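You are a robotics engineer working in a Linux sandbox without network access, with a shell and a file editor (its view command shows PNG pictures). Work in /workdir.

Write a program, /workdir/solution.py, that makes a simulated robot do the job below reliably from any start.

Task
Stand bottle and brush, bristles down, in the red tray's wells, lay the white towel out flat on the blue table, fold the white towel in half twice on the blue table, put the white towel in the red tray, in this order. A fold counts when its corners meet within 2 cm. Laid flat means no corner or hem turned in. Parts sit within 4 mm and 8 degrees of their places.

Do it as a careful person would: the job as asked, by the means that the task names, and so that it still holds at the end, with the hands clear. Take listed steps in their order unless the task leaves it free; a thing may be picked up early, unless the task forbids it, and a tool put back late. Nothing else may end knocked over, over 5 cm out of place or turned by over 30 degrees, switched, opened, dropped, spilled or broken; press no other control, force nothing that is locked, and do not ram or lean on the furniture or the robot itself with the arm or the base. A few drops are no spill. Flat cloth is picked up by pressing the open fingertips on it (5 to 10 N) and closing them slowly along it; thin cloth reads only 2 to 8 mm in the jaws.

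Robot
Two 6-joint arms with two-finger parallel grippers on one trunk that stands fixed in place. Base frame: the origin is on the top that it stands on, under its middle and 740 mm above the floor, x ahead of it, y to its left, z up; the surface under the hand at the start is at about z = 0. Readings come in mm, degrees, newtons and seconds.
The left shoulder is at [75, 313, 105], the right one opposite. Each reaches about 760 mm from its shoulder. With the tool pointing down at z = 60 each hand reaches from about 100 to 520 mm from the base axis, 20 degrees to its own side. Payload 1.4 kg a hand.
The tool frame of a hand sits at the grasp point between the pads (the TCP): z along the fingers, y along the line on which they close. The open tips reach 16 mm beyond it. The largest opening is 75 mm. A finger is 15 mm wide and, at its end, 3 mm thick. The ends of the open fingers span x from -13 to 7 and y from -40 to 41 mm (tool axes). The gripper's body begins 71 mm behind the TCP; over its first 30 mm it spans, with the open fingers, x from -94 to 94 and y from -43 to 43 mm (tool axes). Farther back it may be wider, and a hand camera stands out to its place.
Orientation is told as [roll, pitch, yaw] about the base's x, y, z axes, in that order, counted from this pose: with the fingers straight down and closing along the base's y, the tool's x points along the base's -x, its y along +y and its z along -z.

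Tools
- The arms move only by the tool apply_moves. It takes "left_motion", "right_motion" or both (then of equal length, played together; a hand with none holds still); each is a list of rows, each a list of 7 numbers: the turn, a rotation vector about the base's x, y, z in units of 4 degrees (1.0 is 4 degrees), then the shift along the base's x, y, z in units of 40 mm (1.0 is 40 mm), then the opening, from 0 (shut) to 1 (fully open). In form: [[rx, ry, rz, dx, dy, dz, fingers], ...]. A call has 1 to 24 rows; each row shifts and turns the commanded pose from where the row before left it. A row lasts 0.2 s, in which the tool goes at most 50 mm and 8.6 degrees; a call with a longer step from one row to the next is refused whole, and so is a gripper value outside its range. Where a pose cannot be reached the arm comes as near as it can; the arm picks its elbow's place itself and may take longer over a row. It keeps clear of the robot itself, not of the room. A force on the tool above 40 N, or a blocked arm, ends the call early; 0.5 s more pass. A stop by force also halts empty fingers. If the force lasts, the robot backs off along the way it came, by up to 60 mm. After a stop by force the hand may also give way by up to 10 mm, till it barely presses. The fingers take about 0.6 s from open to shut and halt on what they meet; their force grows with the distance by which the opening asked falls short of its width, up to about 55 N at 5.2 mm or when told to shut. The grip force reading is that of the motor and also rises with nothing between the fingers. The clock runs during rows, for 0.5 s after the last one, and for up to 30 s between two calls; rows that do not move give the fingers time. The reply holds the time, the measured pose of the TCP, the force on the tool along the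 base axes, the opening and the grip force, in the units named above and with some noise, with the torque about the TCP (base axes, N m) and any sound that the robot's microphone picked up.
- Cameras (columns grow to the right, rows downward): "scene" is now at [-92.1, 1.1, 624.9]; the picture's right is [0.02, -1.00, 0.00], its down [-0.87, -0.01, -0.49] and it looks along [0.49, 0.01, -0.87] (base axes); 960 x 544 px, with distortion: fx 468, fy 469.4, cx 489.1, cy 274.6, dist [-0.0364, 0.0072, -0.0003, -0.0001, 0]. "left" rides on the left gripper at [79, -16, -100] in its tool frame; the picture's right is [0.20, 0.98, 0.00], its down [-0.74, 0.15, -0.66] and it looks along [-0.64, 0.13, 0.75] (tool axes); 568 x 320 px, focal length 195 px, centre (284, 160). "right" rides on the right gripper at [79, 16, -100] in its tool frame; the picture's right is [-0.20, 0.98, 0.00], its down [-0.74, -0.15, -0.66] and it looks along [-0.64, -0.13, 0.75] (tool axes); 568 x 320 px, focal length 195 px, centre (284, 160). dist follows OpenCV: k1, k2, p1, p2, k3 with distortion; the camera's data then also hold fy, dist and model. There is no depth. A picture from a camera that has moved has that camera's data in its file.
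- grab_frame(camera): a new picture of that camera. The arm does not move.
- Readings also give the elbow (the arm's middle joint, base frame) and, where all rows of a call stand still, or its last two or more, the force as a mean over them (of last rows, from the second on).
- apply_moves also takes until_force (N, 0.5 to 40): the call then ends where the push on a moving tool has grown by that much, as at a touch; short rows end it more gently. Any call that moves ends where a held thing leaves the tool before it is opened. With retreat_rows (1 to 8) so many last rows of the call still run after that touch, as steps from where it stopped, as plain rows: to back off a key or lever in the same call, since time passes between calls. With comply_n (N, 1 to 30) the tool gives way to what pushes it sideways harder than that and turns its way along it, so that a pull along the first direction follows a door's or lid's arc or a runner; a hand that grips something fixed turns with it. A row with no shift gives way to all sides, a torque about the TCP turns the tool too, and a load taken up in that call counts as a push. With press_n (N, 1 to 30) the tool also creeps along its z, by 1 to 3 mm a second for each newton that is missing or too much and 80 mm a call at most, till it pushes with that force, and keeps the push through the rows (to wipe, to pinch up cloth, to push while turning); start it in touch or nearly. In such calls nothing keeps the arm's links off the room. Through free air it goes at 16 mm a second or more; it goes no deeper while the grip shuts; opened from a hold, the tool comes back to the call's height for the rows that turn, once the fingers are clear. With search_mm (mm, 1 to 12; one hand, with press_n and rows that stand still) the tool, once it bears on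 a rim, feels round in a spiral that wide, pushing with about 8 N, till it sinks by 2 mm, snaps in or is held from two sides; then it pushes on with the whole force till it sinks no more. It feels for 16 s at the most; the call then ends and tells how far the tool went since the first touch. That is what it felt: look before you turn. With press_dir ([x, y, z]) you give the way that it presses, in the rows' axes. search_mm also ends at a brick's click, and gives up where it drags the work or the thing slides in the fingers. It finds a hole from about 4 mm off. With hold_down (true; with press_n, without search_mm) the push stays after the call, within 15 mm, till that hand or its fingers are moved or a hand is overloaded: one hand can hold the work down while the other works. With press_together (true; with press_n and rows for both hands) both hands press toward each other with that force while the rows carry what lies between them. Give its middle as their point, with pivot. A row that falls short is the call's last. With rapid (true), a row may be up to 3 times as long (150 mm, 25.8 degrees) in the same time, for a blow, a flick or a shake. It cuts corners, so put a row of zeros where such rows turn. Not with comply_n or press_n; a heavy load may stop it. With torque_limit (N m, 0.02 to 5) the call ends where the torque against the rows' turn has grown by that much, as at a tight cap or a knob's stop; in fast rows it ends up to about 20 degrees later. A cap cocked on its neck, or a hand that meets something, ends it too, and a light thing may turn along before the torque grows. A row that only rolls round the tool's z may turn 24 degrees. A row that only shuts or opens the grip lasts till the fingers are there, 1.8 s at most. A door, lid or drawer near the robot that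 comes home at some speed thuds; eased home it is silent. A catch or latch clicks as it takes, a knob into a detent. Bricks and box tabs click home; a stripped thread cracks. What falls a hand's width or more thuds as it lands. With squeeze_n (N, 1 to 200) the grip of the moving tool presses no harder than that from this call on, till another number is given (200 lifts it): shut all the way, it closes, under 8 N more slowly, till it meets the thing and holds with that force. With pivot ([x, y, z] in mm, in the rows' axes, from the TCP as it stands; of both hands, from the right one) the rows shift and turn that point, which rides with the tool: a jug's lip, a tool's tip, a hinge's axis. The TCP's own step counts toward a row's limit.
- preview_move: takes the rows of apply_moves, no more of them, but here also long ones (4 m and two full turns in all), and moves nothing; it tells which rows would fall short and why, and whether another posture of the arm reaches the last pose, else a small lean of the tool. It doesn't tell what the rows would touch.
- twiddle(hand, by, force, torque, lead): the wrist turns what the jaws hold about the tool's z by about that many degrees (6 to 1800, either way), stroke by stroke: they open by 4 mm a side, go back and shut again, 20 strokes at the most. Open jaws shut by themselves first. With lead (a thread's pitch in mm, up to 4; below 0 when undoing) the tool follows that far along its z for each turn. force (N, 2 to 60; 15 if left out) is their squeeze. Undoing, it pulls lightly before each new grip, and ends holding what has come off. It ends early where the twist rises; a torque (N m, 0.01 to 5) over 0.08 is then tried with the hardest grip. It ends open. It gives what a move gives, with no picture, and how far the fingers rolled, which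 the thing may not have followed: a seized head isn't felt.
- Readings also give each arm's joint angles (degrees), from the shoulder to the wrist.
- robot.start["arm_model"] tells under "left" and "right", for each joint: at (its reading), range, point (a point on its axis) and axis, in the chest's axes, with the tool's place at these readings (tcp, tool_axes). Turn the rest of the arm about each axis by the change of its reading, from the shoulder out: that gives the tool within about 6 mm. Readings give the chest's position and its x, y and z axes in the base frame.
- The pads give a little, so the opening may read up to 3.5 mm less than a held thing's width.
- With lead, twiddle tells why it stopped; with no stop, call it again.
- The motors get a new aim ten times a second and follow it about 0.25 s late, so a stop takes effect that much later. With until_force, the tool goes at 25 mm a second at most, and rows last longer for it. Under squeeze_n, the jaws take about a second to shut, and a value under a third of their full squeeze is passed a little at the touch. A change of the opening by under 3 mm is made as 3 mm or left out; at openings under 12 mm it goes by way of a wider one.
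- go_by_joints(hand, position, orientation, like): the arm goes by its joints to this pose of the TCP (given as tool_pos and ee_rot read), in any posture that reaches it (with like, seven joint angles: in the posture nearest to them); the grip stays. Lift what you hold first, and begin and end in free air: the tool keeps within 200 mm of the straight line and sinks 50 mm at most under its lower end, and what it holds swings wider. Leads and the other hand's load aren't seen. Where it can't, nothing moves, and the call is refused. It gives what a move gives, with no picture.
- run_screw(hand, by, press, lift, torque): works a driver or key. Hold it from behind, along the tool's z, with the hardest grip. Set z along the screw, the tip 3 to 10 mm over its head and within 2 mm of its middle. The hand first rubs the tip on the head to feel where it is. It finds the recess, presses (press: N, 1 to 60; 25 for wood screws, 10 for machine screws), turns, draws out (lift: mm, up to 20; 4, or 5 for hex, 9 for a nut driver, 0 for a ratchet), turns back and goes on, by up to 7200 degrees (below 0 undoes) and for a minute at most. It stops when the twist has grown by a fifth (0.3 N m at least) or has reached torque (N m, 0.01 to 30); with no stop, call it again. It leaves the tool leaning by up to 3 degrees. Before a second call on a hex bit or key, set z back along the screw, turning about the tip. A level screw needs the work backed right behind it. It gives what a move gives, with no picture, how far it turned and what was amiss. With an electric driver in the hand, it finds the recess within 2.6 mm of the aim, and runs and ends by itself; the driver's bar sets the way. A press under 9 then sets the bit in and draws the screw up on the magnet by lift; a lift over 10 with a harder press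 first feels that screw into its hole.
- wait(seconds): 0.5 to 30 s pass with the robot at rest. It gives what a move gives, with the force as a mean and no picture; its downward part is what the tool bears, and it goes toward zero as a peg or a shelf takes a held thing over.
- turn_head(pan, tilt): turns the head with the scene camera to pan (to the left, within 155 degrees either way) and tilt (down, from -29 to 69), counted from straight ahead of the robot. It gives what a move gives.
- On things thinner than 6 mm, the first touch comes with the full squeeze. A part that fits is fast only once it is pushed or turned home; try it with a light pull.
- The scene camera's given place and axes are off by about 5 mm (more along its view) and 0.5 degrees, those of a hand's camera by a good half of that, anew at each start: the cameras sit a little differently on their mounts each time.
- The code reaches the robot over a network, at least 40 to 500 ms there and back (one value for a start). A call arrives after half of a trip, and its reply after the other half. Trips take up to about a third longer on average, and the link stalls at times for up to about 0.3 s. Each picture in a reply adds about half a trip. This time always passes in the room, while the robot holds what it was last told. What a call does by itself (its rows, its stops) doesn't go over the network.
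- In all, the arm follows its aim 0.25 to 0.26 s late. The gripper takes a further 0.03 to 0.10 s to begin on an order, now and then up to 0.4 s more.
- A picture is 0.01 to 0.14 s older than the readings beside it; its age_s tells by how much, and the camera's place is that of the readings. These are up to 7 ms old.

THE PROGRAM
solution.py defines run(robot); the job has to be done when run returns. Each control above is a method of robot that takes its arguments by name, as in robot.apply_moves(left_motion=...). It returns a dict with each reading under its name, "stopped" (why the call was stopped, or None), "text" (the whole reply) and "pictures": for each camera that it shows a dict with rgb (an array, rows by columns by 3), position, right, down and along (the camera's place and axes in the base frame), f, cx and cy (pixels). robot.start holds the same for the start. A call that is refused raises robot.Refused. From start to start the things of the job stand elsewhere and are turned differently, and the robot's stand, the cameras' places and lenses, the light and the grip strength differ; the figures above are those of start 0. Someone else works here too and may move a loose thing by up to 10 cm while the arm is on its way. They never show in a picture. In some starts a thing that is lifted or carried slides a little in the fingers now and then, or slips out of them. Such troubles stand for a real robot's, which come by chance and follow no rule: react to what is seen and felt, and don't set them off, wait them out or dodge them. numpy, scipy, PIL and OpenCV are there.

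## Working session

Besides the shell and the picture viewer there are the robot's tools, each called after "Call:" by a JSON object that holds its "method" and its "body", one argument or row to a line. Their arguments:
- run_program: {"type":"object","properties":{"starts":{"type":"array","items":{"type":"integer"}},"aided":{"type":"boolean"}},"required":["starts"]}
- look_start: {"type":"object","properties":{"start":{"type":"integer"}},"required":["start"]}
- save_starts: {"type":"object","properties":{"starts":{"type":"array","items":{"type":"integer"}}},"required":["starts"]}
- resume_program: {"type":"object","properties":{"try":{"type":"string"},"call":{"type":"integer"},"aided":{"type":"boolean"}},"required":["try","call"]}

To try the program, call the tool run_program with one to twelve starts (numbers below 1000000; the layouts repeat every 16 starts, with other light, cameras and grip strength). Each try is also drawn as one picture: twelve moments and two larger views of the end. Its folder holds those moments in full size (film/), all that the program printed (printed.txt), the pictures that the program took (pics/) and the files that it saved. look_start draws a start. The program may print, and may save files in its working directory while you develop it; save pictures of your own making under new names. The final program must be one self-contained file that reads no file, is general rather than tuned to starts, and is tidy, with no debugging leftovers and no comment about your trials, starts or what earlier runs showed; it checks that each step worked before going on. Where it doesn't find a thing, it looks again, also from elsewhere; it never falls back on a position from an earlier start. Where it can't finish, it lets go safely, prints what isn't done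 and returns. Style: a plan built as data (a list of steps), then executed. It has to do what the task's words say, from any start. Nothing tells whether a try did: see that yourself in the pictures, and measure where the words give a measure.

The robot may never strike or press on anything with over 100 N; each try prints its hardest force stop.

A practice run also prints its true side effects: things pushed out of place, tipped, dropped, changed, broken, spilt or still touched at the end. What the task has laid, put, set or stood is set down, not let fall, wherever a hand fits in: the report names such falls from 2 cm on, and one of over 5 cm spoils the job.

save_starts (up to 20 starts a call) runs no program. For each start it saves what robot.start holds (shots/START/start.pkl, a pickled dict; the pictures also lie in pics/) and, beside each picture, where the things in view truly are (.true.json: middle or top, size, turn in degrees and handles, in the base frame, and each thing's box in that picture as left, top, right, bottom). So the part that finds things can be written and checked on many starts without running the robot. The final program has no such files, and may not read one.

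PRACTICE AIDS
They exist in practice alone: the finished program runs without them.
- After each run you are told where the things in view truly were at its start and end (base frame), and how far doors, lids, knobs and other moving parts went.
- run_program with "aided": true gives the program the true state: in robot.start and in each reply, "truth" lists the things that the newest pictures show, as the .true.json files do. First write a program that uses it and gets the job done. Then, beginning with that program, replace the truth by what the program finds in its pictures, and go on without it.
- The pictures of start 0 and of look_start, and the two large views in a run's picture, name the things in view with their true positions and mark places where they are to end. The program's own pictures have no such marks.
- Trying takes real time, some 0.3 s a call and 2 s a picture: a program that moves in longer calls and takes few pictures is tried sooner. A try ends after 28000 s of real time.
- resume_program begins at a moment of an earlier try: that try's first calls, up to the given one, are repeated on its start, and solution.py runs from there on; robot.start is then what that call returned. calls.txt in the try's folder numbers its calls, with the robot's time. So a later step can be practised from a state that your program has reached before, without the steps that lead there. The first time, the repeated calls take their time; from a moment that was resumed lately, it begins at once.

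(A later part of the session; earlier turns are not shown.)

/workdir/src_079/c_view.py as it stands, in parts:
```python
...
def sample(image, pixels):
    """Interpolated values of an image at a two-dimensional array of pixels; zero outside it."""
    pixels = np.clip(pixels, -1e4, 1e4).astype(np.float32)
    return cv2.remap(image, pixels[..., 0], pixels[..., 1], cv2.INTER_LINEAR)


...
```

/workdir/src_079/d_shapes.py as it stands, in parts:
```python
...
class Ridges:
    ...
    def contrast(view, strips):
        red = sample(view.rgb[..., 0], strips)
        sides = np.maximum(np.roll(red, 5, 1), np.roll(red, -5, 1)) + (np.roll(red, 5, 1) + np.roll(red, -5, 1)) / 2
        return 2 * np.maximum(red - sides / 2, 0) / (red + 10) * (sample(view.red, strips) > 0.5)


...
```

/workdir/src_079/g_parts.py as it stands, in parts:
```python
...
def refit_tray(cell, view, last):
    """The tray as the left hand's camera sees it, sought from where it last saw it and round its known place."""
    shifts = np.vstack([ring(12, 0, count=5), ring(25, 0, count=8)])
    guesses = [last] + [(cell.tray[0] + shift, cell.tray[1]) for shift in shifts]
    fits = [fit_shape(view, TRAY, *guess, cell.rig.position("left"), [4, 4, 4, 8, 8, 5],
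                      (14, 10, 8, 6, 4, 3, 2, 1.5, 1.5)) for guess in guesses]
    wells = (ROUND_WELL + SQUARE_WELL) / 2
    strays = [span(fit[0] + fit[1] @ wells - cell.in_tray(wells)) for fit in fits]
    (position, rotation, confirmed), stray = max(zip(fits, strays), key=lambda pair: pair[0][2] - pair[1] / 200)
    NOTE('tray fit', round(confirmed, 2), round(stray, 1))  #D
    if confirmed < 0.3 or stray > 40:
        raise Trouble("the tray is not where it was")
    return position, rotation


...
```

```bash
cd /workdir && cat src/h_towel.py src/z_plan.py
```

```text
# ---------------------------------------------------------------- seeing the towel

TOWEL_LENGTH, TOWEL_WIDTH = 420.0, 295.0


class Towel:
    """The towel's outline on the table, clockwise from above, as the scene camera sees it."""

    def __init__(self, outline):
        outline = outline[::-1] if cv2.contourArea(outline[:, :2].astype(np.float32), True) > 0 else outline
        self.outline = along_loop(outline, outline[:, :2], 1.0)[0]
        flat = self.outline[:, :2].astype(np.float32)
        self.area = cv2.contourArea(flat)
        self.ahead = heading(wrapped(cv2.minAreaRect(flat)[2], 90))
        self.left = left_of(self.ahead)
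        self.far, self.near = ({hand: self.corner(way * self.ahead + side * self.left)[0]
                                for hand, side in zip(HANDS, (1, -1))} for way in (1, -1))

    def corner(self, direction):
        """The outline's outermost point toward a direction, and the ways along the outline from it."""
        index = int(np.argmax(self.outline @ direction))
        run = lambda steps: np.take(self.outline, index + steps, 0, mode="wrap")
        return (at_height(run(0), 0), *(level(run(way * 110) - run(way * 20)) for way in (1, -1)))

    def edge(self, inside, direction):
        """Where the outline lies from a point within it toward a direction."""
        offsets = self.outline - at_height(inside, self.outline[0, 2])
        beside = (abs(offsets @ left_of(direction)) < 12) & (offsets @ direction > 0)
        if not beside.any():
            raise Trouble("the towel has not the shape that it should have")
        return at_height(inside, 0) + direction * np.median(offsets[beside] @ direction)

    def moved(self, shift):
        return Towel(self.outline + shift)

    def lengths(self):
        """From left to right, at the near and at the far edge."""
        return np.array([span(row["left"] - row["right"]) for row in (self.near, self.far)])

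    def depths(self):
        """From near to far, at the left and at the right end."""
        return np.array([span(self.far[hand] - self.near[hand]) for hand in HANDS])

    def measures(self, length, depth, bulge):
        """Whether the outline has about this size; a crease makes it look larger by up to its bulge."""
        excess = np.r_[self.lengths() - length, self.depths() - depth]
        return bool(np.all((excess > -30) & (excess < bulge)))

    def is_flat(self):
        """A turned-in corner or hem, or a ruck, shortens a side or takes from the area."""
        lengths, depths = self.lengths(), self.depths()
        return (self.area > 0.957 * TOWEL_LENGTH * TOWEL_WIDTH and np.ptp(lengths) < 27 and np.ptp(depths) < 20
                and 0.95 < depths.min() / lengths.max() * TOWEL_LENGTH / TOWEL_WIDTH < 1.1)


def find_towel(view, table, arms=()):
    """The largest white patch on the table; arms are points along the upper arms, which are white too."""
    white = view.mask("white") * (view.light > 0.25)
    for point in arms:
        radius = 42 * view.focal[0] / max((point - view.origin) @ view.axes[2], 100)
        cv2.circle(white, tuple(int(pixel) for pixel in view.project(point)), int(radius), 0, -1)
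    points = grid(table[0] + [40, 2], table[1] + [25, 0], 1.0, 5)
    bright = np.pad(despeckled(sample(white, view.project(points)) > 0.5, 5), 20)
    padded = cv2.morphologyEx(bright, cv2.MORPH_CLOSE, cv2.getStructuringElement(cv2.MORPH_ELLIPSE, (17, 17)))
    patches = blobs(padded[20:-20, 20:-20], 8000)
    if not patches:
        return None
    contour = max(cv2.findContours(patches[0].astype(np.uint8), cv2.RETR_EXTERNAL, cv2.CHAIN_APPROX_NONE)[0], key=len)
    contour = cv2.approxPolyDP(contour, 1.0, True)[:, 0]
    return Towel(points[contour[:, 1], contour[:, 0]])


def survey_towel(cell, hands=HANDS):
    """The towel as it is seen with these hands parked."""
    cell.park(hands)
    arms = [point for hand in hands
            for point in np.linspace(ARM_FOOT[hand] + 105 * UP, cell.rig.now[hand + "_elbow"], 20)]
    return cell.survey(lambda view: find_towel(view, cell.table, arms), "towel", park=False)


def still_there(cell, towel):
    """Make sure that the bare table does not show where the towel lay."""
    view, ways = cell.look("scene"), np.roll(towel.outline, -12, 0) - np.roll(towel.outline, 12, 0)
    inside = towel.outline[None] - 9 * np.array([left_of(level(way)) for way in ways])
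    bare = sample(view.mask("table") * (1 - view.mask("white")) * (view.light > -0.35), view.project(inside))
    NOTE('still there', round(float(bare.mean()), 3))  #D
    if bare.mean() > 0.12:
        raise Trouble("the towel has been moved")


def packet_end(cell):
    """The y, in the tray's axes, at which the white of the packet begins."""
    view, points = cell.look("scene"), grid((-60, -230), (60, -60), 2.0, 18)
    white = despeckled(sample(view.mask("white"), view.project(cell.tray[0] + points @ cell.tray[1].T)) > 0.5, 5)
    return points[white.mean(1) > 0.25, 0, 1].min(initial=-60)


def corner_seen(cell, hand, guess, ahead, inward):
    """The end of the far hem near a guess, as a hand sees it."""
    view, points = cell.look(hand), grid(guess - 50, guess + 50, 0.5, 4 + sag(cell.rig.rotation(hand)))
    white = view.mask("white")
    bare_beyond = sample(view.mask("table") * (1 - white), view.project(points + 6 * ahead))
    patches = blobs(despeckled(sample(white, view.project(points)) * bare_beyond > 0.5, 3), 150)
    if not patches:
        return guess
    corner = at_height(points[patches[0]][np.argmax(points[patches[0]] @ (ahead - inward))], 0)
    NOTE('corner', hand, guess, corner - guess)  #D
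    return corner if abs(corner - guess).max() < 45 else guess


def cloth_beyond(view, start, way):
    """How far the cloth reaches from a point in a direction."""
    steps = np.arange(-8, 45, 0.5)
    points = start + steps[:, None, None] * way + np.arange(-4.5, 5)[:, None] * left_of(way)
    bare = np.mean(sample(view.red - view.blue, view.project(points)) < 0.25, 1) > 0.5
    if not bare.any():
        raise Trouble("the towel's edge is not where it was")
    return steps[bare].min()


def seen_by_hand(cell, hand, towel, spot, least=0.72):
    """Where a spot of the towel's outline lies for a hand, and by how much that hand must turn to be true to it."""
    view, half, slack = cell.look(hand), 70, 40
    marks = view.mask("white") - view.mask("table") * (1 - view.mask("white"))
    around = grid(spot - half - slack, spot + half + slack - 0.5, 1.0, 0)
    known = np.where(over_table(around, cell.table, 4), -1, around[..., 1] < cell.table[0, 1] - 14).astype(np.float32)
    cv2.fillPoly(known, [np.round(towel.outline[:, :2] - around[0, 0, :2]).astype(np.int32)], 1)
    window = grid((-half, -half), (half, half), 1.0, 4)
    weight = np.exp(-np.sum(window[..., :2] ** 2, 2) / 2 / 34 ** 2)
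    steps = -grid((-slack, -slack), (slack + 1, slack + 1), 1.0, 0)
    seen = spot
    for _ in range(2):
        fits = []
        for twist in range(-10, 11, 2):
            points = seen + window @ turn(UP * twist).T
            patch = (sample(marks, view.project(points)) * weight).astype(np.float32)
            match = cv2.matchTemplate(known, patch, cv2.TM_CCORR) / (abs(patch).sum() + 1e-6)
            places = seen + steps @ turn(UP * twist).T
            merit = match - 3e-5 * np.sum((places - spot) ** 2, 2) - 1e-4 * twist ** 2
            best = np.unravel_index(np.argmax(merit), merit.shape)
            fits.append((merit[best], match[best], places[best], twist))
        _, agreement, seen, twist = max(fits, key=lambda fit: fit[0])
    NOTE('hand sees', hand, spot, seen - spot, twist, round(agreement, 2))  #D
    if agreement < least:
        raise Trouble("the towel is not where it was")
    tool = at_height(cell.rig.position(hand), 0)
    return tool + turn(-UP * twist) @ (seen - tool), twist




# ---------------------------------------------------------------- the plan

# A step that builds on the one before is tried again only while that one's result still holds.
Step = namedtuple("Step", "name act worked tries builds_on_last")
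PLAN = [
    Step("stand the bottle in its well",
         lambda cell: stand_part(cell, "bottle"), lambda cell: part_stands(cell, "bottle"), 8, False),
    Step("stand the brush in its well",
         lambda cell: stand_part(cell, "brush"), lambda cell: part_stands(cell, "brush"), 8, False),
    Step("lay the towel out flat", flatten_towel, towel_lies_flat, 12, False),
    Step("fold the towel in half", fold_away, folded_once, 4, True),
    Step("draw the folded towel in line with the tray", draw_strip, strip_in_line, 5, True),
    Step("fold the towel in half again", fold_across, folded_twice, 4, True),
    Step("put the towel in the tray", stow_towel, towel_in_tray, 3, False),
]


def let_go(cell):
    """Set down whatever the hands hold, and take them away."""
    rig = cell.rig
    for hand in HANDS:
        if rig.gap[hand] == 0:
            rig.fingers([hand], 0, rows=2)
            if rig.opening(hand) > 12:
                rig.bear_down(hand, 4, floor=45)
            elif rig.opening(hand) > EMPTY:
                x, y, _ = rig.position(hand)
                rig.go(hand, [min(x, cell.table[1, 0] - 60), y, 40], pace=10, until_force=12)
    rig.withdraw(HANDS)


def attempt(cell, step):
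    try:
        NOTE('STEP', step.act.__name__); _WATCH[0] = step.name.split()[2] if 'stand' in step.name else 'towel'  #D
        step.act(cell)
    except (Trouble, cell.robot.Refused) as trouble:
        print(f"{step.name}: {trouble}")
        SHOW('trouble')  #D
        with suppress(Trouble, cell.robot.Refused):
            let_go(cell)


def holds(cell, step):
    try:
        return step.worked(cell)
    except (Trouble, cell.robot.Refused) as trouble:
        print(f"{step.name}: {trouble}")
        return False


def can_begin(cell, index):
    return not PLAN[index].builds_on_last or holds(cell, PLAN[index - 1])


def run(robot):
    cell, index, tries_left = Cell(robot), 0, [step.tries for step in PLAN]
    while index < len(PLAN) and tries_left[index]:
        tries_left[index] -= 1
        attempt(cell, PLAN[index])
        NOTE('CHECK', PLAN[index].name)  #D
        if holds(cell, PLAN[index]):
            index += 1
        elif not can_begin(cell, index):
            if not can_begin(cell, index - 1):
                break
            index -= 1
    undone = [step for step in PLAN[:min(index, len(PARTS))] if not holds(cell, step)] + PLAN[index:]
    if undone:
        print("Not done:", "; ".join(step.name for step in undone))
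    NOTE('STEP end'); cell.look('scene')  #D
```

```bash
cd /workdir && cat src/i_cloth.py
```

```text
# ---------------------------------------------------------------- handling the towel

# The opening to begin with, the inner fingertip's depth from the hem, the fingers' tilt toward the cloth, the push,
# and how well the hand's picture has to agree with the towel's outline.
Pinch = namedtuple("Pinch", "gap depth tilt force agreement")
FINE_PINCH, FIRM_PINCH = Pinch(32, 17, 17, 4, 0.72), Pinch(34, 18, 12, 5, 0.72)
MIDDLING_PINCH, DEEP_PINCH = Pinch(42, 27, 9, 5, 0.68), Pinch(50, 34, 10, 7, 0.5)
INWARD = {"left": -1, "right": 1}

# Where the hand saw the spot and how it had to turn; its fingertips and its picture as they pressed on the cloth.
Grip = namedtuple("Grip", "spot twist tips view")


def lowest_tip(rotation, gap):
    """How far the lower fingertip lies under the tool's point."""
    return abs(rotation[2, 1]) * gap / 2 - rotation[2] @ BETWEEN_TIPS


def tool_pose(hand, tips, rotation):
    """The pose that has the fingertips at a point, with the rotation or as near to it as the arm allows."""
    rotation = within_reach(hand, tips - rotation @ BETWEEN_TIPS + 8 * UP, rotation)
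    return tips - rotation @ BETWEEN_TIPS, rotation


def touch_down(rig, hand, force):
    rig.nudge({hand: UP * (lowest_tip(rig.rotation(hand), rig.gap[hand]) + 5 - rig.position(hand)[2])},
              pace=6, until_force=12)
    rig.press([hand], force)
    if rig.position(hand)[2] - lowest_tip(rig.rotation(hand), rig.gap[hand]) > 26:
        raise Trouble("the fingers have not come down to the table")


def pinch(cell, hand, towel, spot, aside, inward, yaw, style, hover=30.0, trust=(40, 40), error=0.0):
    """Pinch up the hem at aside from a spot of the outline; gives what seen_by_hand made of that spot.

    The spot is moved by the error already known, then by the hand's own sighting: by trust at most, along the hem
    and across it.
    """
    rig, spot = cell.rig, spot + error
    place = at_height(spot + aside + inward * style.depth / 2, hover + 25)
    outward = level(place - ARM_FOOT[hand])

    def pose(spot, twist):
        rotation = leaned(hand, place + 12 * outward, pointing(facing(yaw + twist), inward, style.tilt),
                          outward - min(outward @ inward, 0) * inward)
        if rotation is None or -rotation[2, 2] < np.cos(np.radians(58)):
            raise Trouble("the towel is out of reach")
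        inner_tip = rotation @ (BETWEEN_TIPS + [0, np.sign(rotation[:, 1] @ inward) * style.gap / 2, 0])
        return at_height(spot + aside + inward * style.depth - turn(-UP * twist) @ inner_tip,
                         hover + lowest_tip(rotation, style.gap)), rotation

    rig.travel({hand: pose(spot, 0)}, gap=style.gap)
    rig.settle({hand: pose(spot, 0)[0]}, 4.0)
    if all(rig.gap.values()):
        still_there(cell, towel)
    seen, twist = seen_by_hand(cell, hand, towel.moved(error), spot, style.agreement)
    spot = spot + sum(way * np.clip((seen - spot) @ way, -most, most)
                      for way, most in zip((left_of(inward), inward), trust))
    rig.go(hand, *pose(spot, twist), pace=20)
    rig.settle({hand: pose(spot, twist)[0]}, 1.5)
    touch_down(rig, hand, style.force)
    SHOW('pressed', [hand])  #D
    grip = Grip(spot, twist, rig.fingertips(hand), cell.look(hand))
    count, still = int(style.gap / 8), (0 * UP, 0 * UP)
    closing = [(0 * UP, inward * 0.45 * style.gap / count, style.gap * (1 - row / count))
               for row in range(1, count + 1)]
    rig.play({hand: [(*still, style.gap)] * 2 + closing + [(*still, 0)] * 3},
             press_n=style.force, press_dir=[0, 0, -1], squeeze_n=200)
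    rig.fingers([hand], 0)
    rig.lift_off([hand])
    SHOW('pinched', [hand])  #D
    if rig.opening(hand) < 1.2:
        raise Trouble("the fingers have taken too little of the towel")
    return grip


def carry(rig, paths, pace):
    if not rig.move(paths, pace=pace):
        raise Trouble("a hand was stopped while it carried the towel")
    still_holding(rig, paths)


def slide(cell, towel, spots, ways):
    """Press on the cloth at a spot for each hand and slide it along the table."""
    rig, hovers = cell.rig, {}
    for hand, yaw in zip(HANDS, (-120, -45)):
        farther = max(spots[hand], spots[hand] + ways[hand], key=lambda spot: span(spot - ARM_FOOT[hand]))
        hovers[hand] = tool_pose(hand, spots[hand] + 40 * UP, tool_pose(hand, farther + 40 * UP, facing(yaw))[1])
    rig.travel(hovers, gap=16)
    rig.settle({hand: hovers[hand][0] for hand in HANDS}, 4.0)
    still_there(cell, towel)
    for hand in HANDS:
        rig.nudge({hand: UP * (12 - rig.fingertips(hand)[2])}, pace=6, until_force=12)
    rig.press(HANDS, 5)
    SHOW('slide')  #D
    rig.nudge(ways, pace=12, press_n=5, press_dir=[0, 0, -1])
    SHOW('slid'); NOTE('ways', *ways.values())  #D
    rig.lift_off(HANDS)
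    rig.shift(HANDS, 40 * UP, pace=20)


def towel_lane(cell, margin=23):
    """The y of the towel's left and right end where it lies between the tray and the blue table's right edge."""
    right = cell.table[0, 1] + margin
    return {"left": right + TOWEL_LENGTH, "right": right}


def nearest_hem(y, spare=0.0):
    """The least x at which the right hand can still work at a hem, with so much room to spare."""
    foot_x, foot_y, _ = ARM_FOOT["right"]
    return max(172.0 + spare, foot_x + np.sqrt(max((150 + spare) ** 2 - (y - foot_y) ** 2, 0)))


# ---------------------------------------------------------------- laying it flat

def take_long_edge(cell, towel):
    """Pull the towel's left edge straight by its far corner, then take its near corner too."""
    rig = cell.rig
    corner, _, back = towel.corner(heading(45))
    pinch(cell, "right", towel, corner, 40 * back, left_of(back), bearing(-back), DEEP_PINCH, hover=40, trust=(10, 10))
    start = rig.position("right")
    pulled = np.array([615.0, min(start[1], -110.0), 60.0])
    trailing = towel.corner(heading(140))[0]
    trailing = pulled + min(span(trailing - pulled), 385) * level(trailing - pulled)
    edge = -np.degrees(np.arcsin(np.clip((trailing[1] + 220) / 350, 0.5, 0.75)))
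    swung = np.minimum(at_height(trailing + 350 * heading(edge), 70), pulled[0])
    carry(rig, {"right": [(start + 25 * UP, rig.rotation("right")), (pulled, facing(0)), (swung, facing(-30))]}, 15)

    for _ in range(5):
        towel = survey_towel(cell, ["left"])
        corner, _, short_edge = towel.corner(heading(edge + 140))
        crowding = corner[1] + 45 - cell.in_tray([0, -165, 0])[1]
        if crowding > 0:
            carry(rig, {"right": [(rig.position("right") + heading(-62) * (1.6 * crowding + 15), facing(-30))]}, 15)
            continue
        try:
            pinch(cell, "left", towel, corner, 14 * left_of(short_edge), short_edge, bearing(short_edge) + 90,
                  DEEP_PINCH)
            return
        except Trouble:
            rig.withdraw(["left"])
    carry(rig, {"right": [(np.array([240.0, -180.0, 70.0]), facing(0))]}, 15)
    raise Trouble("the towel's second corner could not be taken")


def take_near_corners(cell, towel, ahead, styles):
    """Pinch both near corners with the first style that holds; gives where each hand saw its corner, and its twist."""
    sightings = {}
    for hand, aside in zip(HANDS, (-13, 17)):
        for style in styles:
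            try:
                sightings[hand] = pinch(cell, hand, towel, towel.near[hand], aside * left_of(ahead), ahead,
                                        bearing(ahead) - 90, style)
                break
            except Trouble:
                if cell.rig.gap[hand] or style is styles[-1]:
                    raise
                cell.rig.withdraw([hand])
    return sightings


def lay_towel(cell, margins, lag):
    """Hang the towel up by the held edge and lay it down away from the robot, the left hand behind by lag.

    The loose hem is first dragged a little way, which pulls it out where it has landed tucked under.
    """
    rig, lane = cell.rig, towel_lane(cell)
    rows = {hand: lane[hand] + INWARD[hand] * margins[hand] for hand in HANDS}
    nearest = next(x for x in range(185, 300, 5)
                   if leaned("right", np.array([x, rows["right"], 325]), facing(-90)) is not None)
    hung = {"left": np.array([nearest - lag, rows["left"], 325]), "right": np.array([nearest, rows["right"], 325])}

    held = {hand: rig.position(hand) for hand in HANDS}
    yaws = {hand: yaw_of(rig.rotation(hand)) for hand in HANDS}
    first, last = (points["right"] - points["left"] for points in (held, hung))
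    centre, goal = held["left"] + first / 2, np.array([340, hung["left"][1] + last[1] / 2, 325])
    paths = {hand: [] for hand in HANDS}
    for share in np.arange(1, 9) / 8:
        half = heading(bearing(first) * (1 - share) + bearing(last) * share) \
            * (span(first) * (1 - share) + span(last) * share) / 2
        point = centre + (goal - centre) * [share, share, share ** 0.6]
        for hand in HANDS:
            paths[hand].append((point + INWARD[hand] * half, facing(yaws[hand] * (1 - share) - 90 * share)))
    carry(rig, paths, 25)

    cell.look('scene')  #D
    stations = ((60, 330), (0, 325), (5, 288), (45, 271), (103, 256),
                (148, 216), (203, 153), (256, 88), (296, 48), (328, 35))
    carry(rig, {hand: [(at_height(hung[hand] + [x, 0, 0], z), facing(-90)) for x, z in stations] for hand in HANDS}, 19)
    SHOW('laid')  #D
    rig.fingers(HANDS, 45, rows=2)
    rig.shift(HANDS, [22, 0, 5], 70 * UP, pace=14)


def smooth_towel(cell, towel):
    """Draw the towel square and taut by two corners."""
    lane, nearest = towel_lane(cell), min(corner[0] for corner in towel.near.values())
    least = nearest_hem(lane["right"], 16)
    if nearest > least + 8:
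        corners, outward, x = towel.near, -towel.ahead, max(min(nearest - 35, 220), least)
    else:
        corners, outward = towel.far, towel.ahead
        x = min(max(max(corner[0] for corner in towel.far.values()) + 20, least + TOWEL_WIDTH + 10), 535)
    slide(cell, towel, {hand: corners[hand] - 30 * outward + 32 * INWARD[hand] * towel.left for hand in HANDS},
          {hand: np.array([x, lane[hand] - 4 * INWARD[hand], 0]) - corners[hand] for hand in HANDS})


def flatten_towel(cell):
    """Spread a crumpled towel; smooth one that is laid out, or turn it over where smoothing is not enough."""
    towel = survey_towel(cell)
    spread, before, cell.towel_was = towel.area / TOWEL_LENGTH / TOWEL_WIDTH, cell.towel_was, None
    lengths = towel.lengths() / TOWEL_LENGTH
    laid_out = spread > 0.78 and lengths.min() > 0.8 or spread > 0.68 and lengths[1] > 0.93
    if not laid_out:
        take_long_edge(cell, towel)
        lay_towel(cell, {"left": 18, "right": 36}, 55 if cell.rig.opening("left") > 3.9 else 12)
        cell.towel_was = "laid"
    elif before == "smoothed" and not towel.is_flat() or before != "smoothed" and spread < 0.93:
        take_near_corners(cell, towel, towel.ahead, (MIDDLING_PINCH, DEEP_PINCH))
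        lay_towel(cell, dict.fromkeys(HANDS, max(12, TOWEL_LENGTH * (1 - lengths[0]) / 2)), 5)
        cell.towel_was = "laid"
    else:
        smooth_towel(cell, towel)
        cell.towel_was = "smoothed"


def towel_lies_flat(cell):
    """Flat, all on the blue table, and with room for a hand at both near corners."""
    towel = survey_towel(cell)
    NOTE('flat', towel.lengths(), towel.depths(), towel.is_flat(), round(towel.area / TOWEL_LENGTH / TOWEL_WIDTH, 3))  #D
    return (towel.is_flat() and over_table(towel.outline, cell.table, 3).all() and abs(bearing(towel.ahead)) < 5
            and towel.near["left"][1] < cell.in_tray([0, -165, 0])[1] - 18
            and towel.near["right"][0] > nearest_hem(towel.near["right"][1], 6))


# ---------------------------------------------------------------- folding and stowing it

def fold_away(cell):
    """First fold: both hands lay the near corners on the far ones.

    They stop short by the lip that unrolls from the fingers. The upper layer is laid a little to the right,
    for it comes out longer on the inside of the second fold.
    """
    rig, towel = cell.rig, survey_towel(cell)
    ahead = level(sum(towel.far.values()) - sum(towel.near.values()))
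    inward = {hand: INWARD[hand] * left_of(ahead) for hand in HANDS}
    offsets = {"left": 24.5 * inward["left"] - 11.5 * ahead, "right": 8.5 * inward["right"] - 8 * ahead}
    room = min(towel.near["right"][0] - nearest_hem(towel.near["right"][1]), towel.near["left"][0] - 160)
    pull = -ahead * np.clip(room, 8, 85)
    starts, far, twists = {}, {}, {}
    sightings = take_near_corners(cell, towel, ahead, (FINE_PINCH, FIRM_PINCH, MIDDLING_PINCH))
    for hand, (near, twists[hand], _, _) in sightings.items():
        starts[hand] = near + (offsets[hand] @ inward[hand]) * inward[hand] + pull
        far[hand] = towel.far[hand] + near - towel.near[hand] + pull
        NOTE('held', hand, rig.fingertips(hand) - near)  #D
    cell.look('scene')  #D

    def pose(hand, share, z):
        tips = at_height(starts[hand] + share * (far[hand] + offsets[hand] - starts[hand]), z)
        position, rotation = tool_pose(hand, tips, facing(bearing(ahead) - 90 + twists[hand]))
        return position + share * sag(rotation) * (UP - 0.65 * left_of(ahead)), rotation

    def arc(*stations):
        return {hand: [pose(hand, *station) for station in stations] for hand in HANDS}

    def sight():
        far.update({hand: corner_seen(cell, hand, far[hand], ahead, inward[hand]) for hand in HANDS})

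    def miss(hand):
        return (far[hand] + offsets[hand] - rig.fingertips(hand)) @ ahead

    def close_in(share, z, within):
        carry(rig, arc((share, z)), 10)
        rig.settle({hand: pose(hand, share, z)[0] for hand in HANDS}, within)

    def take_back(hand):
        done = (rig.fingertips(hand) - starts[hand]) @ ahead / TOWEL_WIDTH
        rig.move({hand: [pose(hand, share, z) for share, z in stations[::-1] if share <= max(done, 0)]}, pace=16)

    stations = (0.0, 16), (0.08, 45), (0.28, 88), (0.5, 103), (0.7, 84), (0.8, 58), (0.86, 44)
    carry(rig, arc(stations[0]), 8)
    SHOW('pulled'); cell.look('scene')  #D
    try:
        carry(rig, arc(*stations[1:]), 16)
    except Trouble:
        for hand in sorted(HANDS, key=rig.opening):
            take_back(hand) if rig.opening(hand) > EMPTY else rig.withdraw([hand])
        raise
    sight()
    close_in(0.965, 30, 2.0)
    sight()
    close_in(1.0, 20, 1.5)
    sight()
    with suppress(Trouble):
        way = level(rig.rotation("left")[:, 1])
        hem = cloth_beyond(cell.look("left"), rig.fingertips("left") - 16 * UP + 16 * left_of(way), way)
        lip = 17 + np.clip(8 * (rig.opening("left") - 2.3), -4, 4)
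        NOTE('hem', hem, lip, round(miss('left'), 1))  #D
        far["left"] = far["left"] + ahead * np.clip(hem - lip - miss("left"), -8, 8)
    if max(abs(miss(hand)) for hand in HANDS) > 1.5:
        NOTE('chase')  #D
        carry(rig, arc((1.0, 34)), 10)
        close_in(1.0, 20, 1.2)
    SHOW('over'); NOTE('tips', rig.fingertips('left'), rig.fingertips('right')); cell.look('left'); cell.look('right'); cell.look('scene')  #D
    rig.play({hand: [(0 * UP, 4 * ahead, gap) for gap in (14, 28)] for hand in HANDS})
    rig.shift(HANDS, 14 * ahead + 6 * UP, 70 * UP, pace=12)


def folded_once(cell):
    towel = survey_towel(cell)
    NOTE('size', towel.lengths(), towel.depths())  #D
    return towel.measures(TOWEL_LENGTH, TOWEL_WIDTH / 2, 18)


def folded_twice(cell):
    towel = survey_towel(cell)
    NOTE('size', towel.lengths(), towel.depths())  #D
    return towel.measures(TOWEL_LENGTH / 2, TOWEL_WIDTH / 2, 38)


def draw_strip(cell):
    """Slide the folded strip in line with the tray, with room for a hand between them."""
    towel, lane = survey_towel(cell), towel_lane(cell, 18)
    length, back = towel.lengths().mean(), towel.depths().mean() / 2 - 38
    ends = {hand: (towel.near[hand] + towel.far[hand]) / 2 for hand in HANDS}
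    goals = {hand: np.array([cell.tray[0][0] - 3, lane["right"] + length * (hand == "left"), 0]) for hand in HANDS}
    along = level(ends["left"] - ends["right"])
    spots = {hand: ends[hand] + 60 * INWARD[hand] * along + back * left_of(along) for hand in HANDS}
    slide(cell, towel, spots, {hand: goals[hand] + [-back, 60 * INWARD[hand], 0] - spots[hand] for hand in HANDS})


def strip_in_line(cell):
    towel = survey_towel(cell)
    ends = {hand: (towel.near[hand] + towel.far[hand]) / 2 for hand in HANDS}
    NOTE('in line', *ends.values())  #D
    return (towel.measures(TOWEL_LENGTH, TOWEL_WIDTH / 2, 30) and over_table(towel.outline, cell.table, 0).all()
            and all(abs(end[0] - cell.tray[0][0]) < 24 for end in ends.values())
            and ends["left"][1] < cell.in_tray([0, -165, 0])[1] - 36)


def fold_across(cell):
    """Second fold: the right hand lays the strip's left end on its right end, crease on crease."""
    rig, towel = cell.rig, survey_towel(cell)
    across = level(towel.far["right"] + towel.near["right"] - towel.far["left"] - towel.near["left"])
    ahead, grip = left_of(across), 76
    marks, middles = {}, {}
    for hand, outward in (("left", -across), ("right", across)):
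        crease = towel.edge(towel.near[hand] + 40 * ahead - 35 * outward, -ahead)
        marks[hand], middles[hand] = (towel.edge(crease + depth * ahead, outward) for depth in (20, grip))

    def pose(tips, twist, tilt, lean=0.0):
        return tool_pose("right", tips, pointing(pointing(facing(bearing(ahead) + twist), ahead, lean), -across, tilt))

    def sight(end, tilt):
        rig.travel({"right": pose(marks[end] + 10 * ahead + 36 * UP, 0, tilt)}, gap=12)
        seen, twist = seen_by_hand(cell, "right", towel, marks[end])
        return seen - marks[end], twist

    def reach(tips, twist):
        rig.go("right", *pose(tips, twist, 40), pace=10)
        rig.settle({"right": pose(tips, twist, 40)[0]}, 1.2)

    def margins(view, tips, twist, outward, aside):
        """How far the crease lies behind the fingertips, and the strip's end beside them."""
        back, outward = (turn(UP * twist) @ way for way in (-ahead, outward))
        return (55 + cloth_beyond(view, tips + 55 * back - aside * outward, back),
                cloth_beyond(view, tips + 16 * back, outward))

    end_error, last_twist = sight("right", 40)
    trial = middles["right"] + end_error - 14 * ahead - 24 * across
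    reach(trial + 30 * UP, last_twist - 7)
    rig.bear_down("right", 3)
    top = rig.fingertips("right")[2]
    SHOW('touch', ['right']); NOTE('touch margins', rig.fingertips('right'), *margins(cell.look("right"), rig.fingertips("right"), last_twist, across, 20))  #D
    rig.lift_off(["right"])
    reach(trial + (top + 15) * UP, last_twist - 7)
    behind, beyond = margins(cell.look("right"), at_height(rig.fingertips("right"), top), last_twist, across, 20)
    target = rig.fingertips("right") - behind * ahead + (beyond - 9) * across
    NOTE('dry', beyond, behind, rig.fingertips('right'), middles['right'], end_error)  #D

    error = sight("left", -MIDDLING_PINCH.tilt)[0]
    _, twist, pressed, view = pinch(cell, "right", towel, middles["left"], 0 * UP, across, bearing(ahead),
                                    MIDDLING_PINCH, hover=34, trust=(0, 20), error=error)
    behind, beyond = margins(view, pressed, twist, -across, 38)
    start, last_twist = rig.fingertips("right"), last_twist - 7
    lean = max(np.degrees(np.arcsin(rig.rotation("right")[:, 2] @ ahead)) - 3, 0)
    target = at_height(target + (behind - 2) * ahead + 0.6 * lean * (ahead + across), top + 15)
    NOTE('held', start - pressed, behind, beyond, lean, middles['left'], error, pressed); cell.look('scene')  #D

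    def arc(*stations):
        return {"right": [pose(at_height(start + share * (target - start), z), twist + share * (last_twist - twist),
                               tilt, lean) for share, z, tilt in stations]}

    carry(rig, arc((0.08, 62, -8), (0.28, 127, 0), (0.5, 156, 15), (0.7, 137, 30), (0.86, 96, 40), (0.94, 56, 40)), 16)
    SHOW('short', ['right']); cell.look('scene'); cell.look('right')  #D
    carry(rig, arc((1.0, target[2], 40)), 10)
    rig.settle({"right": arc((1.0, target[2], 40))["right"][0][0]}, 1.2)
    SHOW('over', ['right']); NOTE('tips', rig.fingertips('right'), target); cell.look('right'); cell.look('scene')  #D
    rig.fingers(["right"], 22, rows=2)
    rig.shift(["right"], 25 * across + 15 * UP, 10 * across + 55 * UP, pace=12)


def scoop_crease(cell, towel, crease):
    """Slide the left hand's lower finger under the packet's crease and close on all its layers."""
    rig, inward, gap = cell.rig, -towel.left, 54
    rotation = pointing(facing(bearing(towel.ahead)), inward, 63)
    hover = crease - 42 * inward + 25 * UP - rotation @ (BETWEEN_TIPS + [0, gap / 2, 0])
    rig.travel({"left": (hover, rotation)}, gap=gap)
    rig.settle({"left": hover}, 2.5)
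    still_there(cell, towel)
    touch_down(rig, "left", 4)
    floor = rig.position("left")[2]
    rig.lift_off(["left"], 2)
    for way in (17, 22):
        rig.nudge({"left": way * inward}, pace=7.5)
        rig.bear_down("left", 2, floor + 2.5, rows=4)
    if rig.position("left")[2] > floor + 4.5:
        raise Trouble("the finger has not come down beside the crease")
    rig.nudge({"left": 15 * inward + 2 * UP}, pace=5)
    SHOW('under', ['left']); cell.look('left')  #D
    openings = *range(gap - 4, 20, -4), 14, 7, 0, 0
    rig.play({"left": [(0 * UP, -1.2 * UP * (20 < opening < 46), opening) for opening in openings]})


def nip_crease(cell, crease):
    """Take the packet's crease from above, as is needed where it lies by or in the tray."""
    rig = cell.rig
    if cell.from_tray(crease)[1] > 70:
        raise Trouble("no hand fits between the towel and the wells")
    rig.travel({"left": tool_pose("left", crease + cell.tray_shift + [0, -10, 80], facing(0))}, gap=44)
    rig.nudge({"left": -55 * UP}, pace=6, until_force=12)
    rig.press(["left"], 5, rows=10)
    rig.fingers(["left"], 0, rows=7, press_n=5, press_dir=[0, 0, -1])
    rig.fingers(["left"], 0, rows=2)


def stow_towel(cell):
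    """Take the packet by its crease and draw it over the rim into the tray, until its open end is inside too."""
    rig, towel = cell.rig, survey_towel(cell)
    crease = towel.edge((sum(towel.near.values()) + sum(towel.far.values())) / 4 + 15 * towel.ahead, towel.left)
    if cell.from_tray(crease)[1] < -320:
        scoop_crease(cell, towel, crease)
    else:
        nip_crease(cell, crease)
    rig.lift_off(["left"])
    SHOW('crease', ['left']); cell.look('scene'); cell.look('left')  #D
    still_holding(rig, ["left"])

    def poses(*stations):
        return [(cell.in_tray([15, y, z]) + cell.tray_shift, pointing(facing(0), heading(-90), tilt))
                for y, z, tilt in stations if y > min(cell.from_tray(crease)[1], 10)]

    lifted = rig.position("left") + [0, 25, 28], pointing(rig.rotation("left"), heading(90), 13)
    carry(rig, {"left": [lifted] + poses((-250, 85, 35), (-180, 125, 30), (-80, 135, 30))}, 14)
    SHOW('raised', ['left']); cell.look('scene')  #D
    carry(rig, {"left": poses((-20, 112, 30), (20, 77, 15), (42, 46, 0))}, 14)
    more = 0.0
    for _ in range(2):
        more = np.clip(more - 136 - packet_end(cell), more, 40)
        NOTE('more', more)  #D
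        carry(rig, {"left": poses((42 + more, 46, -0.6 * more))}, 10)
    SHOW('stowed', ['left']); cell.look('scene')  #D
    rig.fingers(["left"], 36)
    rig.shift(["left"], [0, -10 - more, 90], pace=15)


def towel_in_tray(cell):
    outline = cell.from_tray(survey_towel(cell).outline)
    NOTE('in tray', outline.min(0), outline.max(0))  #D
    return bool(np.all((outline[:, :2] > [-110, -163]) & (outline[:, :2] < [130, 112])))
```

```bash
cd /workdir && cat dev/trayfit2.py; cat dev/mk2.sh dev/final.sh; ls dev
```

```text
exec(open('/workdir/dev/off.py').read())
from multiprocessing import Pool
NOTE=lambda *a:None
def mk(w,thr):
    def contrast(view, strips):
        red = sample(view.rgb @ np.float32(w), strips)
        sides = np.maximum(np.roll(red, 5, 1), np.roll(red, -5, 1)) + (np.roll(red, 5, 1) + np.roll(red, -5, 1)) / 2
        return 2 * np.maximum(red - sides / 2, 0) / (red + 10) * (sample(view.red, strips) > thr)
    return contrast
def both(thr):
    def contrast(view, strips):
        out=[]
        for k in (0,1):
            red = sample(np.ascontiguousarray(view.rgb[...,k]), strips)
            def side(n): return np.where(np.roll(sample(view.red, strips),n,1)>thr,np.roll(red,n,1),0) if k else np.roll(red,n,1)
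            a,b=np.roll(red,5,1),np.roll(red,-5,1)
            out.append(2 * np.maximum(red - (np.maximum(a,b)+(a+b)/2) / 2, 0) / (red + 10))
        return np.maximum(*out) * (sample(view.red, strips) > thr)
    return contrast
V={'red':mk([1,0,0],.5),'r+g':mk([.5,.5,0],.5),'max':both(.5),'max.35':both(.35),'r+.5g':mk([.7,.3,0],.4)}
def job(d):
    N=open(d+'/notes.txt').read().split('\n'); L=logged(d); out=[]
    tray=find_tray(View(L['000_scene'][0]))
    tags=[N[i-1].split()[2] for i,l in enumerate(N) if 'tray fit' in l]; cs=[float(l.split()[3]) for l in N if 'tray fit' in l]
    if not tags: return d,[]
    for k in sorted({0,int(np.argmin(cs))}):
        p,n,t=L[tags[k]+'_left']; v=View(p); pos=hand(n)[0]; row=[]
        for name,f in V.items():
            TRAY.contrast=f
            shifts = np.vstack([np.zeros(3),ring(12, 0, count=5), ring(25, 0, count=8)])
            fits=[fit_shape(v,TRAY,tray[0]+s,tray[1],pos,[4,4,4,8,8,5],(14,10,8,6,4,3,2,1.5,1.5)) for s in shifts]
            wells=(ROUND_WELL+SQUARE_WELL)/2; st=[span(f[0]+f[1]@wells-tray[0]-tray[1]@wells) for f in fits]
            b,s=max(zip(fits,st),key=lambda q:q[0][2]-q[1]/200); row.append((b[2],b[0]+b[1]@ROUND_WELL,sum(np.linalg.norm(f[0]-b[0])<2 for f in fits)))
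        out.append(f"{d[-12:]} {tags[k]} R{np.percentile(v.rgb[...,0][v.mask('red')>0],75):.0f} "+' | '.join(f"{c:.2f} n{m:2d} d{np.linalg.norm(w-row[0][1]):.1f}" for c,w,m in row))
    return d,out
ds=[d for r in sys.argv[1:] for d in sorted(glob.glob(f'/workdir/runs/{r}_start*'))]
with Pool(4) as P:
    for d,o in P.imap(job,ds):
        for l in o: print(l)
#!/bin/bash
# debug build without extra pictures
cd /workdir; cat src/[a-z]_*.py | sed -E "/#D\$/{s/; cell\.look\('[a-z]+'\)//g; /^ *cell\.look\('[a-z]+'\)  #D/d; /with suppress\(Trouble\): NOTE/d}" > solution.py; cat dev/dbg2.py dev/$1.py >> solution.py; python3 -c "import ast;ast.parse(open('solution.py').read())"; grep -n "look('" solution.py; date
#!/bin/bash
cd /workdir; python3 - <<'P'
import glob,re
s='\n\n\n'.join(open(f).read().strip('\n') for f in sorted(glob.glob('src/[a-z]_*.py')))
s='\n'.join(l for l in s.split('\n') if not l.endswith('#D')).rstrip('\n')+'\n'
s=re.sub(r'\n{4,}','\n\n\n',s)
open('solution.py','w').write(s)
P
python3 -m pyflakes solution.py; python3 -c "import ast;ast.parse(open('solution.py').read())"; grep -n "NOTE\|SHOW\|_WATCH\|VAR\b\|look('" solution.py; wc solution.py; awk 'length>125' solution.py; date
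callat.py
chk.py
dbg.py
dbg2.py
e1.py
e10.py
e11.py
e12.py
e13.py
e14.py
e15.py
e2.py
e3.py
e4.py
e5.py
e6.py
e7.py
e8.py
e9.py
f1.py
f1hand.py
f1hem.py
f1hem2.py
f1lp.py
f1reg.py
f1reg2.py
f1slip.py
f1slip2.py
f1tr.py
f2.py
f2data.py
f2hand.py
f2mid.py
f2opt.py
f2pic.py
f2r.sh
f2reg.py
fallen.py
fallen2.py
fallen3.py
final.sh
flatev.py
fv.py
fvpic.py
grips.py
heldpic.py
kin.py
lastscenes.py
lay.py
laypic.py
lib0.py
low.py
low2.py
low3.py
lying.py
mc.py
mc2.py
mk.sh
mk2.sh
mkv.sh
off.py
ov1.py
ov2.py
ovhand.py
ovpic.py
ovreg.py
ovreg2.py
ovtip.py
p1.py
p10.py
p11.py
p12.py
p13.py
p14.py
p15.py
p2.py
p3.py
p4.py
p5.py
p6.py
p7.py
p8.py
p9.py
pose6.py
pose6r.py
pr.py
pr2.py
pr3.py
pr4.py
pres.py
pv.py
pv2.py
rep.sh
sag.py
scoop.py
seq.py
sheet.py
st.py
stow.py
stowseq.py
sttrace.py
sum.py
tray.py
trayfit.py
trayfit2.py
traymv.py
x.py
zcor.py
zcor2.py
zoom.py
```

```bash
cd /workdir && ls runs | tail -15; cat runs/080_start179/notes.txt | cut -c1-260 | tail -60
```

```text
079_start173
079_start174
079_start175
080_start177
080_start178
080_start179
080_start181
080_start182
080_start184
080_start185
080_start186
080_start187
080_start189
080_start190
080_start191
 292.7 look 043 left  [[440, -448, 35], [468, -440, 3], [460, -20, 3], [430, -31, 26]] top 35.0 open 0.56
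 292.7 corner left [447.4 -24.6   0. ] [ 3.  -0.5  0. ]
 292.7 look 044 right  [[440, -448, 35], [468, -440, 3], [460, -20, 3], [430, -31, 26]] top 35.0 open 0.56
 292.7 corner right [ 458.4 -448.9    0. ] [10.5  2.5  0. ]
 297.5 look 045 left  [[460, -444, 24], [482, -436, 3], [461, -23, 3], [444, -30, 14]] top 24.0 open 0.54
 297.5 corner left [450.4 -25.1   0. ] [ 1.  -3.5  0. ]
 297.5 look 046 right  [[460, -444, 24], [482, -436, 3], [461, -23, 3], [444, -31, 14]] top 24.0 open 0.54
 297.5 corner right [ 468.9 -446.4    0. ] [13.   4.5  0. ]
 297.5 look 047 left  [[460, -444, 24], [482, -436, 3], [461, -23, 3], [444, -31, 15]] top 24.0 open 0.54
 297.5 hem 19.5 17.0 1.5
 297.5 chase
 303.3 over L [437.4, -52.2, 43.6] [11.6, -12.5, -86.2] F[4.2, -3.2, 1.5] o2.3 g57.0 R [476.2, -430.0, 39.9] [0.6, 0.1, -92.6] F[4.3, -1.4, 1.7] o1.4 g56.9 
 303.3 tips [441.  -58.3  28.9] [ 476.2 -433.    23.9]
 306.5 CHECK fold the towel in half
 314.4 look 048 scene  [[479, -441, 20], [484, -438, 3], [462, -20, 3], [461, -39, 18]] top 20.0 open 0.54
 314.4 size [421.5 426.9] [140.  147.9]
 314.4 STEP draw_strip
 314.4 look 049 scene  [[479, -441, 20], [484, -438, 3], [462, -20, 3], [461, -39, 18]] top 20.0 open 0.54
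 326.1 look 050 scene  [[479, -441, 20], [484, -438, 3], [462, -20, 3], [461, -39, 18]] top 20.0 open 0.54
 326.1 still there 0.0
 331.9 slide L [362.9, -83.6, 25.5] [7.4, -3.7, -119.8] F[2.0, -5.2, 6.0] o16.1 g0.0 R [375.5, -388.7, 20.7] [-0.1, -1.3, -45.1] F[0.0, -1.1, 5.1] o15.9 g0.2 
 335.1 slid L [253.2, -83.0, 25.9] [11.9, -3.6, -120.0] F[3.1, -2.5, 7.4] o15.9 g0.0 R [247.8, -383.3, 21.5] [2.3, -4.4, -45.7] F[4.1, -0.6, 7.3] o15.6 g0.0 
 335.1 ways [-129.2    8.     0. ] [-147.7    7.4    0. ]
 338.7 CHECK draw the folded towel in line with the tray
 348.0 look 051 scene  [[333, -437, 20], [339, -434, 3], [349, -13, 3], [347, -31, 18]] top 20.0 open 0.53
 348.0 in line [280.8 -16.4   0. ] [ 269.  -435.3    0. ]
 348.0 STEP fold_across
 348.0 look 052 scene  [[333, -437, 20], [339, -434, 3], [349, -13, 3], [347, -31, 18]] top 20.0 open 0.53
 355.5 look 053 right  [[333, -437, 20], [339, -434, 3], [349, -13, 3], [347, -31, 18]] top 20.0 open 0.53
 355.5 hand sees right [ 215.9 -427.     0. ] [-16.2  -1.8   0. ] 0 0.88
 367.0 touch R [238.5, -412.7, 20.4] [39.7, 5.2, -7.0] F[-0.1, -1.8, 4.7] o11.7 g0.1 
 367.0 look 054 right  [[331, -437, 19], [338, -434, 3], [349, -13, 3], [347, -31, 18]] top 19.0 open 0.53
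 367.0 touch margins [ 241.6 -402.8    7.9] 61.0 23.5
 369.6 look 055 right  [[330, -437, 19], [337, -434, 3], [349, -13, 3], [347, -31, 18]] top 19.0 open 0.53
 369.6 dry 21.5 64.0 [ 243.1 -405.3   22.5] [ 271.9 -428.1    0. ] [-16.2  -1.8   0. ]
 376.0 look 056 right  [[330, -437, 19], [337, -434, 3], [349, -13, 3], [347, -31, 18]] top 19.0 open 0.53
 376.0 hand sees right [230.  -11.5   0. ] [-6.5 14.2  0. ] -2 0.94
 379.1 look 057 scene  [[330, -437, 19], [337, -434, 3], [349, -13, 3], [347, -31, 18]] top 19.0 open 0.53
 379.1 still there 0.0
 379.1 look 058 right  [[330, -437, 19], [337, -434, 3], [349, -13, 3], [347, -31, 18]] top 19.0 open 0.53
 379.1 hand sees right [278.9  -3.    0. ] [ 4.  -1.1  0. ] -2 1.0
 385.8 pressed R [278.4, -4.8, 18.2] [-9.0, -0.4, -3.2] F[2.4, 2.8, 6.2] o41.9 g0.0 
 385.8 look 059 right  [[330, -437, 19], [337, -434, 3], [349, -13, 3], [347, -31, 18]] top 19.0 open 0.53
 391.8 pinched R [274.5, -26.2, 33.4] [-9.9, 1.0, -3.6] F[-0.7, -1.4, -0.7] o4.4 g20.2 
 391.8 held [ -4.3 -21.6  15.2] 77.5 4.0 0 [285.9 -16.7   0. ] [-6.9 13.7  0. ] [281.4  -7.5   2.4]
 399.4 short R [254.6, -402.2, 73.6] [37.5, -2.5, -7.4] F[-0.4, 2.2, -1.4] o3.9 g18.1 
 401.9 over R [251.3, -427.7, 36.0] [40.0, 4.3, -7.2] F[-1.5, 3.5, -0.1] o4.1 g18.3 
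 401.9 tips [ 254.6 -417.8   23.6] [ 254.2 -418.1   22.9]
 405.4 CHECK fold the towel in half again
 410.0 look 060 scene  [[332, -435, 19], [339, -431, 3], [319, -411, 14], [257, -406, 14]] top 42.0 open 0.27
 410.0 size [179.4 218.1] [164.7 151. ]
 410.0 look 061 scene  [[332, -435, 19], [339, -431, 3], [319, -411, 14], [257, -406, 14]] top 42.0 open 0.27
 410.0 in line [ 286.7 -233.7    0. ] [ 268.5 -431.1    0. ]
 410.0 look 062 scene  [[332, -435, 19], [339, -431, 3], [319, -411, 14], [257, -406, 14]] top 42.0 open 0.27
 410.0 size [179.4 217.7] [164.7 151. ]
 410.0 look 063 scene  [[332, -435, 19], [339, -431, 3], [319, -411, 14], [257, -406, 14]] top 42.0 open 0.27
 410.0 in well bottle [-0.2  0.7  0.1] 0.57
 410.0 look 064 scene  [[332, -435, 19], [339, -431, 3], [319, -411, 14], [257, -406, 14]] top 42.0 open 0.27
 410.0 in well brush [-0.   0.6 -0.2] 0.52
 410.0 STEP end
```

```bash
cd /workdir && python3 - <<'P'
s=open('src/d_shapes.py').read()
s=s.replace("red = sample(view.rgb[..., 0], strips)","red = sample(view.rgb @ np.float32([0.7, 0.3, 0]), strips)")
s=s.replace("(sample(view.red, strips) > 0.5)","(sample(view.red, strips) > 0.4)")
open('src/d_shapes.py','w').write(s)
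s=open('src/g_parts.py').read()
s=s.replace("if confirmed < 0.3 or stray > 40:","if confirmed < 0.16 or stray > 40:")
open('src/g_parts.py','w').write(s)
P
cat dev/off.py; cat dev/chk.py | head -40; ls shots | wc -l; ls runs/080_start179 runs/080_start179/pics | head -100 | tr '\n' ' '; ls runs/080_start179/film
```

```text
import sys,pickle,json,glob,os
NOTE=print
for f in sorted(os.path.basename(x)[:-3] for x in glob.glob('/workdir/src/[a-y]_*.py')):
    if os.path.exists(f'/workdir/src/{f}.py'): exec(open(f'/workdir/src/{f}.py').read())
np.set_printoptions(suppress=True, precision=1, linewidth=200)
def logged(run):
    d=glob.glob(f'/workdir/runs/{run:03d}_*')[0] if isinstance(run,int) else run
    out={}
    for tag,c,p,n,t in pickle.load(open(d+'/log.pkl','rb')):
        p=dict(p); p['rgb']=cv2.imread(f'{d}/{tag}_{c}.png')[:,:,::-1].copy(); out[f'{tag}_{c}']=(p,n,t)
    return out
def shot(s):
    d=pickle.load(open(f'/workdir/shots/{s}/start.pkl','rb'))
    return d,json.load(open(f'/workdir/shots/{s}/pics/000_scene.true.json'))['things']
def save(ims,cols,path='/tmp/a.png'):
    ims=[np.clip(i if i.ndim==3 else np.dstack([i]*3),0,255).astype(np.uint8) for i in ims]
    H=max(i.shape[0] for i in ims); W=max(i.shape[1] for i in ims)
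    S=np.zeros((H*((len(ims)+cols-1)//cols),W*cols,3),np.uint8)
    for k,i in enumerate(ims): S[k//cols*H:k//cols*H+i.shape[0],k%cols*W:k%cols*W+i.shape[1]]=i
    cv2.imwrite(path,S[:,:,::-1])
def overlay(view,items,box=None,k=2):
    im=cv2.resize(view.rgb,None,fx=k,fy=k,interpolation=cv2.INTER_CUBIC).copy()
    for shape,p,R in items:
        for q in (view.project(shape.edges(view,p,R)[0])+.5)*k-.5:
            if abs(q).max()<1e4: im[int(np.clip(round(q[1]),0,im.shape[0]-1)),int(np.clip(round(q[0]),0,im.shape[1]-1))]=(255,255,0)
    return im if box is None else im[box[1]*k:box[3]*k,box[0]*k:box[2]*k]
def tru(t,n):
    x=[q for q in t if n in q['name']]
    return x[-1] if x else None
def hand(n,h='left'):
    return np.array(n[h+'_tool_pos'],float),Rotation.from_euler('xyz',n[h+'_ee_rot'],degrees=True).as_matrix()@FINGERS_DOWN
exec(open('dev/off.py').read())
from multiprocessing import Pool
NOTE=lambda *a:None
def one(s):
    d,t=shot(s); v=View(d['pictures']['scene']); T=find_table(v); tr=find_tray(v); o=f'{s}'; bad=False
    off=tru(t,'blue table'); off=[q for q in t if 'blue table' in q['name']][0]; c=off.get('top',off.get('centre')); y=c[1]
    e=T-[[0,y-460],[575,y+460]]; o+=f' table {e[0,1]:.0f} {e[1,0]:.0f} {e[1,1]:.0f}'; bad|=abs(e).max()>22
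    o+=' tray '+(f'{(tr[0]-[265,y+190,0])[:2]}' if tr else 'NONE'); bad|=not tr or abs(tr[0]-[265,y+190,0]).max()>16
    for n,part in PARTS.items():
        q=tru(t,n); f=find_part(v,part,T,0.3)
        if q is None: o+=f' {n} hidden {f is not None}'; bad=True; continue
        o+=f' {n} '+(f"{(f[0]-q['centre'])[:2]} {f[2]:.2f}" if f else 'NONE'); bad|= not f or abs((f[0]-q['centre'])[:2]).max()>16 or f[2]<.52
    tw=find_towel(v,T); o+=f" towel {tw.area/420/295:.2f}" if tw else ' NO TOWEL'; bad|= not tw or not .55<tw.area/420/295<.75
    return bad,o
with Pool(4) as P:
    R=P.map(one,range(int(sys.argv[1]),int(sys.argv[2])))
for b,o in R:
    if b: print(o)
print(sum(not b for b,o in R),'fine')
56
runs/080_start179: 000_scene.png 001_left.png 002_left.png 003_left.png 004_left.png 005_left.png 006_scene.png 007_scene.png 008_left.png 009_left.png 010_left.png 011_left.png 012_left.png 013_left.png 014_scene.png 015_scene.png 016_left.png 017_left.png 018_left.png 019_left.png 020_left.png 021_left.png 022_left.png 023_scene.png 024_scene.png 025_scene.png 026_right.png 027_right.png 028_scene.png 029_left.png 030_left.png 031_scene.png 032_scene.png 033_scene.png 034_scene.png 035_scene.png 036_scene.png 037_left.png 038_left.png 039_right.png 040_right.png 041_left.png 042_right.png 043_left.png 044_right.png 045_left.png 046_right.png 047_left.png 048_scene.png 049_scene.png 050_scene.png 051_scene.png 052_scene.png 053_right.png 054_right.png 055_right.png 056_right.png 057_scene.png 058_right.png 059_right.png 060_scene.png 061_scene.png 062_scene.png 063_scene.png 064_scene.png calls.txt film film.png log.pkl notes.txt pics printed.txt solution.py trace.txt  runs/080_start179/pics: 000_left.json 000_left.png 000_right.json 000_right.png 000_scene.json 000_scene.png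 004_scene.json 004_scene.png 007_left.json 007_left.png 011_left.json 011_left.png 016_left.json 016_left.png 018_left.json 018_left.png 025_left.json 025_left.png 030_scene.json 030_scene.png 031_scene.json 031_scene.png 034_left.json 00_0s.png
01_32s.png
02_67s.png
03_94s.png
04_138s.png
05_176s.png
06_244s.png
07_315s.png
08_348s.png
09_379s.png
10_411s.png
11_412s.png
```

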